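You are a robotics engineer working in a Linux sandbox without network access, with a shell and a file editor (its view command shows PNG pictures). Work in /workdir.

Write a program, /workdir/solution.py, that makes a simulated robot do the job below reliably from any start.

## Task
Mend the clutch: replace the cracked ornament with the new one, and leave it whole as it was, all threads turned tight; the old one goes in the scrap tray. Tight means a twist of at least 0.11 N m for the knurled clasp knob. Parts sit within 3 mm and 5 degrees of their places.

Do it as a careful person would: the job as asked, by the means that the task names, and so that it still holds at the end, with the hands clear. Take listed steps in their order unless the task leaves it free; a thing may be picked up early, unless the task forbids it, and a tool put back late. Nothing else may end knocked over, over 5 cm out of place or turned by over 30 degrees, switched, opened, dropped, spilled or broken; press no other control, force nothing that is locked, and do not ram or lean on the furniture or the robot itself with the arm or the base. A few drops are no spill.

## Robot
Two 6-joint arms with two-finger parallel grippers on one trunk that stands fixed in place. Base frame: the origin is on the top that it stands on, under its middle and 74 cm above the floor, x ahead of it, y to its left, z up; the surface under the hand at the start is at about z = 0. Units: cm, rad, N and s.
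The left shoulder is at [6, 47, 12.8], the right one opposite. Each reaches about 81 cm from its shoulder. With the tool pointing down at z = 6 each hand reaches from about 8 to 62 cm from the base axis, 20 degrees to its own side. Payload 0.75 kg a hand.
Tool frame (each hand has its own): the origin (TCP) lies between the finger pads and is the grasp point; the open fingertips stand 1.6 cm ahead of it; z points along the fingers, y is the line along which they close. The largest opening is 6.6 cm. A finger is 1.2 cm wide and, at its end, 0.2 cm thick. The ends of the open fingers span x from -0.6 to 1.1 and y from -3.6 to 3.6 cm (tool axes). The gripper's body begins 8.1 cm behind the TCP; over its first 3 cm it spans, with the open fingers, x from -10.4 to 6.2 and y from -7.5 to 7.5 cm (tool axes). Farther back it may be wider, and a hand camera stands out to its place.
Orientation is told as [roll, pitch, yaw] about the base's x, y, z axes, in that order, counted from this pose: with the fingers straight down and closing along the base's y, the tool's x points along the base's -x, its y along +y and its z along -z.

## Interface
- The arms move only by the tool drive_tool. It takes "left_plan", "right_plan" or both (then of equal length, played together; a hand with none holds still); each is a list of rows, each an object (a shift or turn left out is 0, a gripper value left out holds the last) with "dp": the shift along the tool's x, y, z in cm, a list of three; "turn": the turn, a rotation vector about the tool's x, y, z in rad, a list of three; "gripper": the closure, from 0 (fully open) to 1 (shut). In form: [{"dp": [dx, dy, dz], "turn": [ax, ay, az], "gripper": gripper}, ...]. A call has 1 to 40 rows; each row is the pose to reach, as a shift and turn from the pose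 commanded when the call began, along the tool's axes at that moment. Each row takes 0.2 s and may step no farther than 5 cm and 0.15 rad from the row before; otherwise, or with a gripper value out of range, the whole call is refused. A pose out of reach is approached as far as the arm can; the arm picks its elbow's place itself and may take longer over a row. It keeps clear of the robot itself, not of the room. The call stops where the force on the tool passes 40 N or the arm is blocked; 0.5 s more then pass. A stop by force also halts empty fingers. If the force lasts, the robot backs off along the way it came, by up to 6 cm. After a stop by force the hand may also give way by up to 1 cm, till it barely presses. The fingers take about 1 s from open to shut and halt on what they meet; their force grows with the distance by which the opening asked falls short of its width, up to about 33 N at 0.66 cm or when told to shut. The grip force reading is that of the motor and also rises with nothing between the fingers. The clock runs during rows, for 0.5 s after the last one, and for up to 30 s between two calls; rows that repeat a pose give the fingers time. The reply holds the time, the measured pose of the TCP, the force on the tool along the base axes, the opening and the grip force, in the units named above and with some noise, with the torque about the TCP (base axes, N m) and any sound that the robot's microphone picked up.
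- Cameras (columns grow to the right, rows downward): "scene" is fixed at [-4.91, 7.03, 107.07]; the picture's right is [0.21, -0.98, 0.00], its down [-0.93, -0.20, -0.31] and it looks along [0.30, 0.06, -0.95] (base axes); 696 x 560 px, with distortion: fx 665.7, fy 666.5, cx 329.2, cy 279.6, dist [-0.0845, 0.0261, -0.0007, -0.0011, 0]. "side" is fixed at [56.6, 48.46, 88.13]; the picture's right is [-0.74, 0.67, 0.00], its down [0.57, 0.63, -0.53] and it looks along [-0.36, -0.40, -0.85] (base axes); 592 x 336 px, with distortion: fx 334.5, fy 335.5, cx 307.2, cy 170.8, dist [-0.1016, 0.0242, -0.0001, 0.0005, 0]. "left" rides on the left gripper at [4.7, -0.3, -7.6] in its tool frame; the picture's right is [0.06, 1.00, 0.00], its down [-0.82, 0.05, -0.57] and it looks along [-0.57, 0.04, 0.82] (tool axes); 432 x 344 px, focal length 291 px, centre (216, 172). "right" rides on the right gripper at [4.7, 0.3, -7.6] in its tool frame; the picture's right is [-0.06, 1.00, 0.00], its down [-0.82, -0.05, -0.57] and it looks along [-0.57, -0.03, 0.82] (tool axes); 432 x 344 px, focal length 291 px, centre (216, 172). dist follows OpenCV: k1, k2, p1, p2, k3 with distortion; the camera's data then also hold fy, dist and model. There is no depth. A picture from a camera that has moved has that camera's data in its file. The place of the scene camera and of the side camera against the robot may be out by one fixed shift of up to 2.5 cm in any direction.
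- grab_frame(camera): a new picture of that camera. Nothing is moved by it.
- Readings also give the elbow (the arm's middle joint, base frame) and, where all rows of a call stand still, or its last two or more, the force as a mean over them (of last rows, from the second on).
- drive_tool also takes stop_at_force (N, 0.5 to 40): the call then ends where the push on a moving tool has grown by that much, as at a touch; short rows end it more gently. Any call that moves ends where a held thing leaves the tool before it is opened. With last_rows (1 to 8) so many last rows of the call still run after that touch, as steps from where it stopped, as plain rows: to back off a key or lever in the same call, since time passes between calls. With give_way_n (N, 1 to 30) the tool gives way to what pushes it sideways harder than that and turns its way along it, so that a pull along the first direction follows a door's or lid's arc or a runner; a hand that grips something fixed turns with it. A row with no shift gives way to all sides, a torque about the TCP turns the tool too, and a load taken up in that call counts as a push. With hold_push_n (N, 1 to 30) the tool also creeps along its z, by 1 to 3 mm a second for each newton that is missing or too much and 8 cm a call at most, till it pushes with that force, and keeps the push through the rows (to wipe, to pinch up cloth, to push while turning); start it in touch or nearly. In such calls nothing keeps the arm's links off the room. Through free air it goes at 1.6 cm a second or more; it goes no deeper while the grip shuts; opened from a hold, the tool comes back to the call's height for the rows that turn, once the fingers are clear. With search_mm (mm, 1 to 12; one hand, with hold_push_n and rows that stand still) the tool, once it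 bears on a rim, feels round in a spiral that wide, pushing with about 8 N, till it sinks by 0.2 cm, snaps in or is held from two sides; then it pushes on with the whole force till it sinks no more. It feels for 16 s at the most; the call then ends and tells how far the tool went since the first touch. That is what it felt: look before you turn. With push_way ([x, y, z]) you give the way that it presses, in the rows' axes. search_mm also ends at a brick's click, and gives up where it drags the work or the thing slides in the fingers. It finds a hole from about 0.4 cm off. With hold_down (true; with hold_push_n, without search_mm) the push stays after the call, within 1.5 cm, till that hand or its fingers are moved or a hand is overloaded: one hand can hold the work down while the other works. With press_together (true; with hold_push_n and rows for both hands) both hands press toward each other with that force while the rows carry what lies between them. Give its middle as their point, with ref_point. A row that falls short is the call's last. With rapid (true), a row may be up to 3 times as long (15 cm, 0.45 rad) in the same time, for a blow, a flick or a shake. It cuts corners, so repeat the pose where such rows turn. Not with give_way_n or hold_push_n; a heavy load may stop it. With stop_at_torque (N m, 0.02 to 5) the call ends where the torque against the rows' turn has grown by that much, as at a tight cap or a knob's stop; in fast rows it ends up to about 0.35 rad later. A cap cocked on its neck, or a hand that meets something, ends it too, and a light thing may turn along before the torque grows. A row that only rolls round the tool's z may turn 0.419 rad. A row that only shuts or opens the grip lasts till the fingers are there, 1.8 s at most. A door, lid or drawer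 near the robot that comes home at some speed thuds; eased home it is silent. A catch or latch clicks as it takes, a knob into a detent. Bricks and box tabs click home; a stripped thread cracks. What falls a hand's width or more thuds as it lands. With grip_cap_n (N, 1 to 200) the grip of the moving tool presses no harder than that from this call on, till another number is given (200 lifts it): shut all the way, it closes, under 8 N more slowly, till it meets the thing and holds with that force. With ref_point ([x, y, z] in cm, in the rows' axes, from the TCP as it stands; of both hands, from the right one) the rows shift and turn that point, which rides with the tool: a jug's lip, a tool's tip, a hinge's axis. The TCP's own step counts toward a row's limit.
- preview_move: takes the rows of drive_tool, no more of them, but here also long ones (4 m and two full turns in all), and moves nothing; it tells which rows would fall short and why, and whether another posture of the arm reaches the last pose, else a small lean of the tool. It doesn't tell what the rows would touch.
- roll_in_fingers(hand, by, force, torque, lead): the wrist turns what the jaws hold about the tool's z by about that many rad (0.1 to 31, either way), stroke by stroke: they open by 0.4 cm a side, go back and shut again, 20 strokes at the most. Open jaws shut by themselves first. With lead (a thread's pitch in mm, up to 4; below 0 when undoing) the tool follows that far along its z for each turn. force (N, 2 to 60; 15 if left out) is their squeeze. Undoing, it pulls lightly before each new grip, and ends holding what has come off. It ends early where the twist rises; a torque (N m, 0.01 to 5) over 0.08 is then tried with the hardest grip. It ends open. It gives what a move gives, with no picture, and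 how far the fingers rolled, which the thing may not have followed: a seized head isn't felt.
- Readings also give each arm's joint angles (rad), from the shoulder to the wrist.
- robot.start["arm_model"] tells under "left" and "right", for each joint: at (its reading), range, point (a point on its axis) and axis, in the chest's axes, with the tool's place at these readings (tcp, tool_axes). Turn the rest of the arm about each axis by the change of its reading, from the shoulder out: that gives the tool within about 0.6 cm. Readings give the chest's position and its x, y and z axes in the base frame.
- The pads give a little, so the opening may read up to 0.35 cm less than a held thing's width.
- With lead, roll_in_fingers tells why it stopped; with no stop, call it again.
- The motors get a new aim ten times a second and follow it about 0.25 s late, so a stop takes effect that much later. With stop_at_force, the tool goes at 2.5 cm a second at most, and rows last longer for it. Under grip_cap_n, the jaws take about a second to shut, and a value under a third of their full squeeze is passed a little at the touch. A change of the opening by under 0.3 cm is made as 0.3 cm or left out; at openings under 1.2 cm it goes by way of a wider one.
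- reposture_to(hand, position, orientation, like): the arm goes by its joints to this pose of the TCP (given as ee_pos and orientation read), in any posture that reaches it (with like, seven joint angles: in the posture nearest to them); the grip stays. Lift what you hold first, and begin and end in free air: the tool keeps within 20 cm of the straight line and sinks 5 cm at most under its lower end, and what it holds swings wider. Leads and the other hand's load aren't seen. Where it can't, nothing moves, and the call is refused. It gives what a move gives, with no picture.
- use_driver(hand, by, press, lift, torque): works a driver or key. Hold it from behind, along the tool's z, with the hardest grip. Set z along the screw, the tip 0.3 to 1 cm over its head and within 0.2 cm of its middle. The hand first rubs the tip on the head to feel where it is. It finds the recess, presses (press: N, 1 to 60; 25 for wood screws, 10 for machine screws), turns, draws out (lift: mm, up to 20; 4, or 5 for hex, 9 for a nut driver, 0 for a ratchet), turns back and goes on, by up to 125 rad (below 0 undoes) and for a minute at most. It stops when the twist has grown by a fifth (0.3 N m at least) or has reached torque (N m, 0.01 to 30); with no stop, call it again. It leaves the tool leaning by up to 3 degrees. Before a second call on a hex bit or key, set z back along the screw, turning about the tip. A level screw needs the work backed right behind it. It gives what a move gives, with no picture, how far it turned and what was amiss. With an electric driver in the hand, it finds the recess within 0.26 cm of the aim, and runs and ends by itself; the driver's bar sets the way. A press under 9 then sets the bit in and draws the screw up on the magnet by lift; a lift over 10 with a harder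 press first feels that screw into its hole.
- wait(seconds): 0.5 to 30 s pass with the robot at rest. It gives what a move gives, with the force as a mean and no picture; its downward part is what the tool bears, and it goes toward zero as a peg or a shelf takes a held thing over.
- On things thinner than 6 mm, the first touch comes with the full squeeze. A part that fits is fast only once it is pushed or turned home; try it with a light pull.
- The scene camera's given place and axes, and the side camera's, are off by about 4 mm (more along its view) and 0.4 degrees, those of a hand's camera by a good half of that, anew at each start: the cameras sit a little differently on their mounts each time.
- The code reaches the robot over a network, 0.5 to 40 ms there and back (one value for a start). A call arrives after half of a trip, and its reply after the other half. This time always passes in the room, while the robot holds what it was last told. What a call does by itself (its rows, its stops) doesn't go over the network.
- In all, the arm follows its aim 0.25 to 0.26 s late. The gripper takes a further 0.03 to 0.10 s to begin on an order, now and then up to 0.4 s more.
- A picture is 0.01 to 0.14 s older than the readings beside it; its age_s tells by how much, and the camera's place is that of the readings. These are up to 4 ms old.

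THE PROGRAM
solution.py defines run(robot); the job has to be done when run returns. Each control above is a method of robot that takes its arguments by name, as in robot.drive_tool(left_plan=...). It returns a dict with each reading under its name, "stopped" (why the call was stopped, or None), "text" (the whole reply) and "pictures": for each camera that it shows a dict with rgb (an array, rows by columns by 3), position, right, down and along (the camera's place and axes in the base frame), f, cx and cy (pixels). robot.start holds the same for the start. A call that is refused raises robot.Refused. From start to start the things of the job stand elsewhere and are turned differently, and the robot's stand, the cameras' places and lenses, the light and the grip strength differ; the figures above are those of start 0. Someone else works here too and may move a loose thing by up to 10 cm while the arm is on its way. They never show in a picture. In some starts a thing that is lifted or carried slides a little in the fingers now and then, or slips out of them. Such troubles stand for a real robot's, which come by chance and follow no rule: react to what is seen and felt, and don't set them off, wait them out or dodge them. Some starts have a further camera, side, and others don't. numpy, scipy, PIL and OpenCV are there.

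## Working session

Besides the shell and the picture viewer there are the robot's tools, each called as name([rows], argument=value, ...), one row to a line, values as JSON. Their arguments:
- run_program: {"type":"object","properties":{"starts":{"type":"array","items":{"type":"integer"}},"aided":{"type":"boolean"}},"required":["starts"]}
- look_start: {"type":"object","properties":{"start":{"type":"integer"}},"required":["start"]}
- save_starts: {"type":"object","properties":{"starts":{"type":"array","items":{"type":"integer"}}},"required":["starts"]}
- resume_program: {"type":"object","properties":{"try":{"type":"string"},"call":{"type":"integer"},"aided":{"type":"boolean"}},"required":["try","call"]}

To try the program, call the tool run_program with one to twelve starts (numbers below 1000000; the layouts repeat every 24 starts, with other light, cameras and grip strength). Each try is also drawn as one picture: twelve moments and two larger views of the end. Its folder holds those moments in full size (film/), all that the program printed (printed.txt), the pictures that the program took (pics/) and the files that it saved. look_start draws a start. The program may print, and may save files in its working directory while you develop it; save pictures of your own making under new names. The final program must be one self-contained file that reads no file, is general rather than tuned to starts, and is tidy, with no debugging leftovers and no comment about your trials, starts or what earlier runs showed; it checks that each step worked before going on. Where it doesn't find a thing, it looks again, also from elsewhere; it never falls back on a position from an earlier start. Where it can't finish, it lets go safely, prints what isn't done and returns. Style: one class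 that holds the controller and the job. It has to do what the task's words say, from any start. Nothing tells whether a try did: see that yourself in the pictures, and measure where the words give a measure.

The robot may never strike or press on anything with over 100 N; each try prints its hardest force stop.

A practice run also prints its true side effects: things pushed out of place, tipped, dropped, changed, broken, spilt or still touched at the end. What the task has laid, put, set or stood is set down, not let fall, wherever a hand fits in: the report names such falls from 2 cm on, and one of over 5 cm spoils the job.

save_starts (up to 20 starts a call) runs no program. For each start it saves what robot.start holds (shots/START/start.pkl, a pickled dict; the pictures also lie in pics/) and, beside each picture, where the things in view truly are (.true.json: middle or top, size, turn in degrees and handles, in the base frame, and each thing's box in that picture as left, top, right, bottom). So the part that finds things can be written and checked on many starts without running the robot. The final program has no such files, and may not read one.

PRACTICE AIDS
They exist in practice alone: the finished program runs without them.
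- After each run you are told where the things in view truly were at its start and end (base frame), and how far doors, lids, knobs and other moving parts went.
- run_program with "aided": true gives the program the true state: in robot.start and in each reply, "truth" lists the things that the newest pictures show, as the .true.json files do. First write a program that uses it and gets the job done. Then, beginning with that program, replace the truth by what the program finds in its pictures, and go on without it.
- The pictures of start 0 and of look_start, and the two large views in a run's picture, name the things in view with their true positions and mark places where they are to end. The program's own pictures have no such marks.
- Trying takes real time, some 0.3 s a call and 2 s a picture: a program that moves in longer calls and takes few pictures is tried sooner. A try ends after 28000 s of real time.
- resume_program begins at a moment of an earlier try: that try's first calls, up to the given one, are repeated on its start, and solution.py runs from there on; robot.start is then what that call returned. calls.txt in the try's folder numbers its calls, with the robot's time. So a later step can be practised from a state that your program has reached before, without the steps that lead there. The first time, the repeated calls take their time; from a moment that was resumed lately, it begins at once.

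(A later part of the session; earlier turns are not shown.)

```bash
cd /workdir && wc -l src/main.py && cat src/main.py | sed -n 1,520p
```

```text
1297 src/main.py
"""Replace the cracked ornament on a box clutch and screw its clasp knob back on.

Units are cm, rad and N; poses are 4 x 4 matrices. The joint readings are only roughly true, so
each arm is calibrated on pictures of the clutch and then steered by what its own camera sees.
"""
from itertools import product
from types import SimpleNamespace

import cv2
import numpy as np
from numpy.linalg import inv, norm, solve
from scipy.linalg import block_diag
from scipy.ndimage import map_coordinates, maximum_filter
from scipy.spatial import KDTree
from scipy.spatial.transform import Rotation

# The clutch, in its own frame: x along it, z up its stud, the origin on the plate at the stud's foot.
PLATE_HEIGHT, PLATE_X, PLATE_Y = 12.1, 2.452, 1.326
HALF_LENGTH, HALF_WIDTH, TOP, FILLET = 8.426, 2.365, -0.52, 0.738
TOP_STRIPES = ((-1.015, 0.345), (1.261, 1.837))
SIDE_STRIPES = ((-1.839, 1), (-3.122, -1), (-6.792, 1))
STUD_LENGTH, THREAD_LENGTH, PITCH = 2.7, 0.5, 0.08
THREAD_ANGLE = 2 * np.pi * THREAD_LENGTH / PITCH
TIGHT, AMPLY_TIGHT = 0.15, 0.22
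TRAY_HALF, TRAY_FLOOR, TRAY_RIM = (7.0, 5.5), 0.4, 2.5

# The loose parts are solids of revolution, 2 cm high: (radius, height) about their middles.
HALF_HEIGHT = 1.0
ORNAMENT_PROFILE = [(0.8, -1.0), (1.55, -0.9), (1.78, -0.7), (1.84, -0.5), (1.85, -0.21), (1.81, 0.13),
                    (1.64, 0.44), (1.39, 0.7), (0.95, 0.87), (0.4, 0.96)]
STONE_RINGS = ((1.846, -0.623), (1.907, -0.223), (1.859, 0.137), (1.662, 0.441), (1.38, 0.695))
STONE_STEP = np.pi / 6
KNOB_PROFILE = [(0.7, -1.0), (1.225, -0.7), (1.225, 0.35), (1.05, 0.4), (0.9, 0.6), (0.65, 0.8),
                (0.35, 0.92), (0.01, 0.96)]

# The gripper, in the tool frame: the outline of an open finger, and boxes round the whole hand.
FINGER = np.array([(0.955, 5.0, -0.1), (0.895, 3.3, 1.51), (-0.142, 3.3, 1.52), (-0.806, 3.3, -2.43)])
HAND_BOXES = (((-0.6, -3.7, 0.0), (1.1, 3.7, 1.6)), ((-1.2, -5.5, -4.0), (1.5, 5.5, -1.5)),
              ((-3.0, -7.5, -12.0), (3.0, 7.5, -7.0)), ((-10.4, -2.8, -14.0), (6.2, 2.8, -8.1)))
FULL_OPENING = 6.6
TRAVEL_HEIGHT = 20.5
WRIST_ROLL = 2.6
LEANS = (0, 0.15, 0.3, 0.45, 0.6, -0.3)

# Colours, as ranges of log(green / red), log(blue / green) and brightness.
COLOURS = {
    'pink': ((-2.0, 0.08, 50), (-0.5, 1.0, 255)),
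    'red': ((-2.0, -0.5, 40), (-0.55, 0.03, 255)),
    'turquoise': ((0.45, -0.3, 45), (3.0, 0.2, 255)),
    'teal': ((0.06, -0.3, 60), (0.45, 0.08, 255)),
    'gold': ((-0.65, -3.0, 50), (-0.05, -0.62, 255)),
    'wood': ((-0.33, -0.52, 60), (-0.08, -0.2, 255)),
    'paper': ((-0.15, -0.19, 100), (0.06, 0.06, 255)),
}


# ---------------------------------------------------------------------------------- geometry

def pose(shift=(0, 0, 0), turn=(0, 0, 0)):
    """The pose with this position and rotation vector."""
    result = np.eye(4)
    result[:3, :3] = cv2.Rodrigues(np.array(turn, float))[0]
    result[:3, 3] = shift
    return result


def nudged(frame, change):
    """A pose after a shift and a turn along its own axes."""
    return frame @ pose(change[:3], change[3:])


def raised(frame, height):
    return pose((0, 0, height)) @ frame


def turn_of(frame):
    return Rotation.from_matrix(frame[:3, :3]).as_rotvec()


def apply(frame, points):
    return np.asarray(points, float) @ frame[:3, :3].T + frame[:3, 3]


def spread(shift, turn):
    """The covariance of a pose with these standard deviations."""
    return np.diag(np.r_[np.broadcast_to(shift, 3), np.broadcast_to(turn, 3)] ** 2)


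def hand_pose(point, yaw, lean, held=(0, 0, 0)):
    """The tool pose that has `held` at `point`, pointing down and by `lean` toward `yaw`."""
    return pose(point, (0, 0, yaw)) @ pose(turn=(0, np.pi - lean, 0)) @ pose(-np.array(held))


def box_distance(points, frame, half_size):
    """The signed distance of points from a box."""
    beyond = abs(apply(inv(frame), points)) - half_size
    return norm(np.maximum(beyond, 0), axis=-1) + np.minimum(beyond.max(-1), 0)


def chain(arm, angles):
    """The tool pose at these joint angles, and each joint's axis and a point on it."""
    frame, axes, points = arm.chest, [], []
    for axis, point, angle in zip(arm.axes, arm.points, angles - arm.zero):
        axes.append(frame[:3, :3] @ axis)
        points.append(apply(frame, point))
        step = pose(turn=axis * angle)
        step[:3, 3] = point - step[:3, :3] @ point
        frame = frame @ step
    return frame @ arm.tool, np.array(axes), np.array(points)


def forward(arm, angles):
    return chain(arm, angles)[0]


def inverse(arm, target, angles):
    """The joint angles near `angles` that bring the tool closest to the pose `target`."""
    for _ in range(20):
        frame, axes, points = chain(arm, angles)
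        miss = np.r_[(target - frame)[:3, 3] / 30, turn_of(target @ inv(frame))]
        if norm(miss) < 1e-5:
            break
        slope = np.hstack([np.cross(axes, frame[:3, 3] - points) / 30, axes])
        step = solve(slope @ slope.T + 1e-4 * np.eye(6), slope @ miss)
        angles = angles + step / max(1, 2 * abs(step).max())
    return angles


def bearing(arm, point):
    """The direction in which the arm reaches out to a point."""
    return np.arctan2(point[1] - arm.points[0][1], point[0] - arm.points[0][0])


def posture(arm, target):
    """Joint angles for the pose `target`, well clear of the arm's limits, or None."""
    waist = -bearing(arm, target[:3, 3])
    roll = np.angle(np.exp(1j * (np.arctan2(-target[0, 1], target[1, 1]) + waist)))
    angles = inverse(arm, target, np.array([waist, 0.2, 1.4, 0, 1.5, roll]))
    easy = angles[2] > 0.35 and abs(angles[3]) < 1.1 and 0.45 < angles[4] < 2.05 and abs(angles[5]) < 2.85
    return angles if easy and abs(forward(arm, angles) - target).max() < 0.01 else None


def line(arm, start, end, step):
    """Joint angles along a straight tool path, along which the last joint turns evenly."""
    first, last = (forward(arm, np.r_[angles[:5], 0]) for angles in (start, end))
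    shift, turn = (last - first)[:3, 3], turn_of(inv(first) @ last)
    count = int(max(norm(shift) / step, (norm(turn) + abs(end[5] - start[5])) / 0.13)) + 1
    path = []
    for share in np.arange(1, count) / count:
        guess = start + share * (end - start)
        angles = inverse(arm, pose(share * shift) @ first @ pose(turn=share * turn), np.r_[guess[:5], 0])
        path.append(angles + np.r_[np.zeros(5), guess[5]])
    return path + [end]


# ------------------------------------------------------------------------------------ vision

def camera_pose(picture):
    frame = pose(picture['position'])
    axes = np.column_stack([picture[key] for key in ('right', 'down', 'along')])
    frame[:3, :3] = Rotation.from_matrix(axes).as_matrix()
    return frame


def project(picture, points):
    """Pixels of points that are given in the camera's frame."""
    x, y = np.moveaxis(np.clip(points[..., :2] / np.maximum(points[..., 2:], 0.01), -1.4, 1.4), -1, 0)
    if 'dist' in picture:
        k1, k2, p1, p2, k3 = picture['dist']
        r2 = x * x + y * y
        gain = 1 + r2 * (k1 + r2 * (k2 + r2 * k3))
        x, y = (x * gain + 2 * p1 * x * y + p2 * (r2 + 2 * x * x),
                y * gain + 2 * p2 * x * y + p1 * (r2 + 2 * y * y))
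    return np.stack([picture['cx'] - 0.5 + picture['f'] * x,
                     picture['cy'] - 0.5 + picture.get('fy', picture['f']) * y], axis=-1)


def sample(image, pixels):
    return map_coordinates(image, [pixels[..., 1], pixels[..., 0]], order=1, mode='nearest')


def channels(picture):
    """Red, green and blue, lightly smoothed."""
    return np.moveaxis(cv2.GaussianBlur(picture['rgb'].astype(np.float32), (0, 0), 0.7), -1, 0)


def overhead(picture, camera, centre, reach, cell):
    """The picture redrawn as a map of the level plane through `centre`."""
    count = int(reach / cell)
    ticks = np.arange(-count, count + 1) * cell
    points = np.dstack(np.meshgrid(ticks, ticks, 0)) + centre
    pixels = project(picture, apply(inv(camera), points)).astype(np.float32)
    red, green, blue = (cv2.remap(channel, pixels, None, cv2.INTER_LINEAR) for channel in channels(picture))
    tints = np.dstack([np.log((green + 8) / (red + 8)), np.log((blue + 8) / (green + 8)),
                       np.max([red, green, blue], axis=0)])
    return SimpleNamespace(points=points, tints=tints, cell=cell, eye=camera[:3, 3])


def coloured(view, colour):
    low, high = COLOURS[colour]
    return ((view.tints >= low) & (view.tints <= high)).all(-1).astype(np.uint8)


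def disc(view, radius):
    return cv2.getStructuringElement(cv2.MORPH_ELLIPSE, (2 * round(radius / view.cell) + 1,) * 2)


def patches(view, part):
    """Middles of the patches that may be a part, the largest first, but for those printed on paper."""
    mask = cv2.morphologyEx(coloured(view, part.colour), cv2.MORPH_CLOSE, disc(view, 0.6))
    count, labels, stats, _ = cv2.connectedComponentsWithStats(mask)
    sizes, found = stats[:, cv2.CC_STAT_AREA] * (view.cell / part.width) ** 2, []
    paper, ground = coloured(view, 'paper'), coloured(view, 'wood') | coloured(view, 'red')
    for label in sorted(range(1, count), key=lambda label: -sizes[label]):
        if 0.3 < sizes[label] < 1.6:
            patch = (labels == label).astype(np.uint8)
            around = cv2.dilate(patch, disc(view, 2.5)) > patch
            if paper[around].mean() < 0.2 and ground[around].mean() > 0.3:
                found.append(view.points[patch > 0].mean(0))
    return found


def match(view, evidence, shape, reach, yaws):
    """The score and level pose at which the pattern `shape(x, y)` fits the map of evidence best."""
    count = int(reach / view.cell)
    x, y = np.meshgrid(*[np.arange(-count, count + 1) * view.cell] * 2)
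    best = (-np.inf, None)
    for yaw in yaws:
        pattern = shape(x * np.cos(yaw) + y * np.sin(yaw), y * np.cos(yaw) - x * np.sin(yaw))
        scores = cv2.matchTemplate(evidence.astype(np.float32), pattern.astype(np.float32), cv2.TM_CCORR)
        _, score, _, (column, row) = cv2.minMaxLoc(scores / abs(pattern).sum())
        if score > best[0]:
            best = score, pose(view.points[row + count, column + count], (0, 0, yaw))
    return best


def clutch_pattern(x, y):
    """The clutch from above: positive where it is pink, negative where it is not."""
    pink = (abs(x) < HALF_LENGTH) & (abs(y) < HALF_WIDTH) & ((abs(x) > PLATE_X) | (abs(y) > 1.9))
    for low, high in TOP_STRIPES:
        pink &= (y < low) | (y > high)
    return 2.0 * pink - ((abs(x) < HALF_LENGTH + 1.2) & (abs(y) < HALF_WIDTH + 0.5))


def tray_pattern(x, y):
    beyond = np.maximum(abs(x) - TRAY_HALF[0], abs(y) - TRAY_HALF[1])
    return 2.0 * (beyond < 0) - (beyond < 2)


def clutch_on(view, yaws=np.arange(0, 2 * np.pi, np.pi / 36), least=0.45):
    """The clutch's pose on a map at the height of its top, or None."""
    evidence = (2.0 * coloured(view, 'pink') - 1) * (view.tints[..., 2] > 70)
    score, frame = match(view, evidence, clutch_pattern, 10, yaws)
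    return raised(frame, -TOP) if score > least else None


def tray_on(view):
    """The pose of the tray's floor on a map at half its height, or None."""
    evidence = 1.0 * coloured(view, 'red') - coloured(view, 'wood')
    score, frame = match(view, evidence, tray_pattern, 11, np.arange(0, np.pi, np.pi / 24))
    return raised(frame, TRAY_FLOOR - TRAY_RIM / 2) if score > 0.4 else None


def edge(start, end, inward, count):
    """Points on a straight edge, as rows of [point, direction along it, direction inward]."""
    start, end = np.array(start, float), np.array(end, float)
    return np.array([[start + step * (end - start), end - start, inward]
                     for step in (np.arange(count) + 0.5) / count])


def grazing(centre, eye, side):
    """In a plane: the outward normal where a ray from `eye` grazes a fillet round `centre`."""
    way = np.subtract(eye, centre)
    angle = np.arctan2(way[1], way[0]) - side * np.arccos(min(FILLET / norm(way), 1))
    return np.array([np.cos(angle), np.sin(angle)])


def clutch_edges(eye):
    """The borders of the clutch's pink cloth as seen from `eye`, but for those its parts may hide."""
    rows = []
    for side in (-1, 1):
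        for stripe in TOP_STRIPES:
            for y, way in zip(stripe, (-1, 1)):
                rows.append(edge((side * 2.9, y, TOP), (side * 7.5, y, TOP), (0, way, 0), 12))
        y, z = side * PLATE_Y, TOP * (side * eye[1] > PLATE_Y)
        rows.append(edge((-2.25, y, z), (2.25, y, z), (0, side, 0), 14))
        x, z = side * PLATE_X, TOP * (side * eye[0] > PLATE_X)
        rows.append(edge((x, 0.5, z), (x, 1.2, z), (side, 0, 0), 4))
        if side * eye[1] < HALF_WIDTH - 0.3:
            centre = (side * (HALF_WIDTH - FILLET), TOP - FILLET)
            normal = grazing(centre, eye[1:], side)
            y, z = centre + FILLET * normal
            rows.append(edge((-7.6, y, z), (7.6, y, z), (0, *-normal), 30))
        if side * eye[0] < HALF_LENGTH - 0.3:
            centre = (side * (HALF_LENGTH - FILLET), TOP - FILLET)
            normal = grazing(centre, eye[::2], side)
            x, z = centre + FILLET * normal
            for low, high in ((-1.8, -1.2), (0.5, 1.2)):
                rows.append(edge((x, low, z), (x, high, z), (-normal[0], 0, -normal[1]), 4))
        if abs(eye[1]) > HALF_WIDTH + 2 and side * eye[0] < HALF_LENGTH - 1:
            near = np.sign(eye[1])
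            centre = (side * (HALF_LENGTH - FILLET), near * (HALF_WIDTH - FILLET))
            normal = grazing(centre, eye[:2], side * near)
            x, y = centre + FILLET * normal
            rows.append(edge((x, y, -3.4), (x, y, -6.4), (*-normal, 0), 6))
    for z, way in SIDE_STRIPES[:2]:
        if -eye[1] - HALF_WIDTH > 0.15 * (eye[2] - z):
            rows.append(edge((-7.5, -HALF_WIDTH, z), (7.5, -HALF_WIDTH, z), (0, 0, way), 24))
    rows = np.concatenate(rows)
    return rows[~hidden(rows[:, 0], eye, (0, 0, 1), (2.15, 2.15, 1.45))
                & ~hidden(rows[:, 0], eye, (0, 0, 3), (1.6, 1.6, 1.4))]


def hidden(points, eye, centre, radii):
    """Which points an ellipsoid hides from `eye`."""
    start, way = (points - centre) / radii, (eye - points) / radii
    share = np.clip(-(start * way).sum(1) / (way * way).sum(1), 0, 1)
    return norm(start + share[:, None] * way, axis=1) < 1


def part_edges(part, eye):
    """The outline of a loose part as seen from `eye`, with the mouth of its hole if it has one."""
    angles = np.linspace(0, 2 * np.pi, 96, endpoint=False)
    ring = np.column_stack([np.cos(angles), np.sin(angles), 0 * angles])
    points = np.concatenate([ring * radius + (0, 0, z) for radius, z in part.profile])
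    rays = Rotation.align_vectors([(0, 0, 1)], [eye])[0].apply(eye - points)
    flat = (100 * rays[:, :2] / rays[:, 2:]).astype(np.float32)
    hull = cv2.convexHull(flat, returnPoints=False).ravel()
    hull = np.r_[hull, hull[0]]
    lengths = np.r_[0, np.cumsum(norm(np.diff(flat[hull], axis=0), axis=1))]
    steps = np.linspace(0, lengths[-1], 80, endpoint=False)
    outline = np.column_stack([np.interp(steps, lengths, column) for column in points[hull].T])
    rows = [np.stack([outline, np.roll(outline, 1, 0) - np.roll(outline, -1, 0), -outline], axis=1)]
    if part.hole and eye[2] > 0.3 * norm(eye):
        mouth = ring[::6]
        rows.append(np.stack([mouth * part.hole + (0, 0, HALF_HEIGHT), np.roll(mouth, 4, 0), mouth], axis=1))
    return np.concatenate(rows)


def finger_edges(_eye):
    """The outline of the two open fingers."""
    rows = []
    for side in (-1, 1):
        outer, near, far, back = FINGER * (1, side, 1)
        rows += [edge(near, outer, (-1, 0, 0), 10), edge(near, far, (0, side, 0), 10),
                 edge(far, back, (1, 0, 0), 14)]
    return np.concatenate(rows)


def refine(misses, x, prior, width):
    """Parameters near x that make `misses(x)` small, outliers aside, and their covariance."""
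    information, miss = inv(prior), misses(x)
    slope = np.column_stack([misses(x + step) - miss for step in np.eye(len(x)) * 1e-5]) / 1e-5
    for _ in range(4):
        weighted = slope.T / (1 + (4 * miss / width) ** 2) / (0.3 * width) ** 2
        curvature = information + weighted @ slope
        x = x - solve(curvature, information @ x + weighted @ miss)
        miss = misses(x)
    return SimpleNamespace(x=x, covariance=inv(curvature), miss=miss)


def fit_edges(picture, image, model, place, prior, widths, start=None, usable=None):
    """Fit the parameters x of `place(x)`, a thing's pose in the camera, to the edges in `image`.

    `model(eye)` lists the edges seen from a point, and `image` rises toward their inside. `prior`
    is the covariance of x about zero; `widths` are the search ranges in pixels, round by round.
    """
    fit = SimpleNamespace(x=np.zeros(len(prior)) if start is None else start)
    for width in widths:
        frame = place(fit.x)
        points, along, inward = model(inv(frame)[:3, 3]).transpose(1, 0, 2)
        pixels, ahead, inside = (project(picture, apply(frame, points + 1e-3 * way)) for way in (0, along, inward))
        normals = (ahead - pixels)[:, ::-1] * (1, -1)
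        normals *= (np.sign(((inside - pixels) * normals).sum(1)) / (norm(normals, axis=1) + 1e-12))[:, None]
        offsets = np.arange(-width - 1, width + 1.1, 0.5)
        profiles = sample(image, pixels[:, None] + offsets[:, None] * normals[:, None])
        slopes = profiles[:, 2:] - profiles[:, :-2]
        peaks = slopes[:, 1:-1].argmax(1) + 1
        before, peak, after = (slopes[np.arange(len(peaks)), peaks + k] for k in (-1, 0, 1))
        finer = 0.25 * (before - after) / np.minimum(before + after - 2 * peak, -1e-9)
        shifts = offsets[peaks + 1] + np.clip(finer, -0.5, 0.5)
        found = pixels + shifts[:, None] * normals
        seen = ((pixels > 3) & (pixels < np.array(image.shape[::-1]) - 4)).all(1)
        if usable is not None:
            seen &= usable(apply(frame, points), found)
        good = seen & (peak > 1) & (abs(shifts) < width)
        fit = refine(lambda x: ((project(picture, apply(place(x), points)) - found) * normals).sum(1)[good],
                     fit.x, prior, width)
    fit.hits = int((abs(fit.miss) < 0.8).sum())
    fit.share = fit.hits / max(seen.sum(), 1)
    return fit


def stones(eye):
    """The middles of those stones of an ornament that face `eye`."""
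    radius, height = np.repeat(STONE_RINGS, 12, axis=0).T
    angle = np.arange(len(radius)) * STONE_STEP
    points = np.column_stack([radius * np.cos(angle), radius * np.sin(angle), height])
    normals = points * (1, 1, 2.4) + (0, 0, 0.5)
    return points[((eye - points) * normals).sum(1) > 0.3 * norm(eye - points, axis=1) * norm(normals, axis=1)]


def specks(image, radius):
    """The pixels, to a fraction, at which the image has a dark speck of about this radius."""
    response = cv2.GaussianBlur(image, (0, 0), 1.8 * radius) - cv2.GaussianBlur(image, (0, 0), 0.6 * radius)
    peaks = (response == maximum_filter(response, 5)) & (response > 0.5)
    pixels = np.argwhere(peaks[1:-1, 1:-1])[:, ::-1] + 1.0
    before, peak, after = (sample(response, pixels[:, None] + step * np.eye(2)) for step in (-1, 0, 1))
    return pixels + 0.5 * (before - after) / np.minimum(before + after - 2 * peak, -1e-9)


def fit_stones(picture, image, place, prior, starts):
    """Like fit_edges, for the stones of an ornament, from the most promising of several starts."""
    found = KDTree(specks(image, max(0.075 * picture['f'] / norm(place(starts[0])[:3, 3]), 0.8)))

    def pair(x):
        frame = place(x)
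        points = stones(inv(frame)[:3, 3])
        return points, *found.query(project(picture, apply(frame, points)))

    fits = []
    for start in sorted(starts, key=lambda x: np.minimum(pair(x)[1], 6).mean())[:12]:
        fit = SimpleNamespace(x=start)
        for width in (6, 4, 2.5, 1.5, 1.5):
            points, gaps, nearest = pair(fit.x)
            points, pixels = points[gaps < width], found.data[nearest[gaps < width]]
            fit = refine(lambda x: (project(picture, apply(place(x), points)) - pixels).ravel(), fit.x, prior, width)
        gaps = pair(fit.x)[1]
        fit.hits, fit.share = np.exp(-0.5 * gaps ** 2 / 0.6 ** 2).sum(), (gaps < 0.8).mean()
        fits.append(fit)
    return max(fits, key=lambda fit: fit.hits)


# ------------------------------------------------------------------------------------- robot

class ClutchMender:
    """The controller of both arms, and the job. A step that fails raises RuntimeError."""

    def __init__(self, robot):
        self.robot = robot
        self.reading = robot.start
        self.arms = [self.make_arm(name) for name in ('left', 'right')]
        self.cameras = [name for name in ('scene', 'side') if name in robot.start['pictures']]
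        self.skew = np.zeros(3)
        self.clutch = self.tray = self.table = None
        ornament = dict(profile=ORNAMENT_PROFILE, width=3.6, hole=0.33, grip=(0.2, 0, 0.95), seat=1.0, place=None)
        self.old = SimpleNamespace(name='cracked ornament', colour='teal', **ornament)
        self.new = SimpleNamespace(name='new ornament', colour='turquoise', **ornament)
        self.knob = SimpleNamespace(name='knob', colour='gold', profile=KNOB_PROFILE, width=2.45, hole=0,
                                    grip=(0.1, 0, 0.85), seat=3.0, place=None)
        self.undone = 0.0
        self.hand_points = np.concatenate([
            list(product(*(np.linspace(a, b, int((b - a) / 2) + 2) for a, b in zip(low, high))))
            for low, high in HAND_BOXES])

    def make_arm(self, name):
        start = self.robot.start
        model = start['arm_model'][name]
        joints = [index for index, axis in enumerate(model['axis']) if any(axis)]
        axes, points, zero = (np.array(model[key], float)[joints] for key in ('axis', 'point', 'at'))
        arm = SimpleNamespace(
            name=name, joints=joints, axes=axes / norm(axes, axis=1)[:, None], points=points, zero=zero,
            chest=pose(start['chest position']),
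            tool=pose(model['tcp'], turn_of(np.transpose(model['tool_axes']))),
            offsets=np.zeros(6), lag=np.zeros(6), stuck=np.zeros(2), clutch=None, doubt=None, floor=0.0,
            part=None, held=None, gripped=None)
        arm.command = self.angles(arm)
        arm.mount = inv(forward(arm, zero)) @ camera_pose(start['pictures'][name])
        arm.home = posture(arm, hand_pose((28, 0.96 * points[0][1], 28), 0, 0))
        return arm

    # Readings

    def angles(self, arm):
        return np.array(self.reading[arm.name + '_joint angles'])[arm.joints]

    def tool(self, arm):
        """Where the tool truly is, as far as the calibration tells."""
        return forward(arm, self.angles(arm) + arm.offsets)

    def opening(self, arm):
        return self.reading[arm.name + '_opening']

    def twist(self, arm):
        """The torque against tightening, the wrist's own friction included."""
        return -self.tool(arm)[:3, 2] @ self.reading[arm.name + '_moment']

    def grab(self, camera):
        return self.robot.grab_frame(camera=camera)['pictures'][camera]

    def holds(self, arm, part):
        return abs(self.opening(arm) - part.width) < 0.5 and self.reading[arm.name + '_grasp_force'] > 3

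    def foot(self, arm):
        """The middle of the held part's underside, in the clutch's frame."""
        return apply(inv(arm.clutch) @ self.tool(arm) @ arm.held, (0, 0, -HALF_HEIGHT))

    # Moving

    def drive(self, arm, rows, **options):
        """Play rows; tells whether they ran to their end."""
        try:
            self.reading = self.robot.drive_tool(**{arm.name + '_plan': rows}, **options)
        except self.robot.Refused as refusal:
            raise RuntimeError(f'a move was refused: {refusal}') from refusal
        if self.reading['stopped']:
            arm.command = self.angles(arm)
        if arm.part and not self.holds(arm, arm.part):
            part, arm.part = arm.part, None
            part.place = (self.tool(arm) @ arm.held)[:3, 3] * (1, 1, 0)
            raise RuntimeError(f'the {part.name} slipped out of the fingers')
        return not self.reading['stopped']

    def follow(self, arm, command, step=3.0):
        """Take the commanded pose in a straight line to that of these joint angles."""
        path = line(arm, arm.command, command, step)
        for first in range(0, len(path), 20):
            origin = inv(forward(arm, arm.command))
            frames = [origin @ forward(arm, angles) for angles in path[first:first + 20]]
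            arm.command = path[first:first + 20][-1]
```

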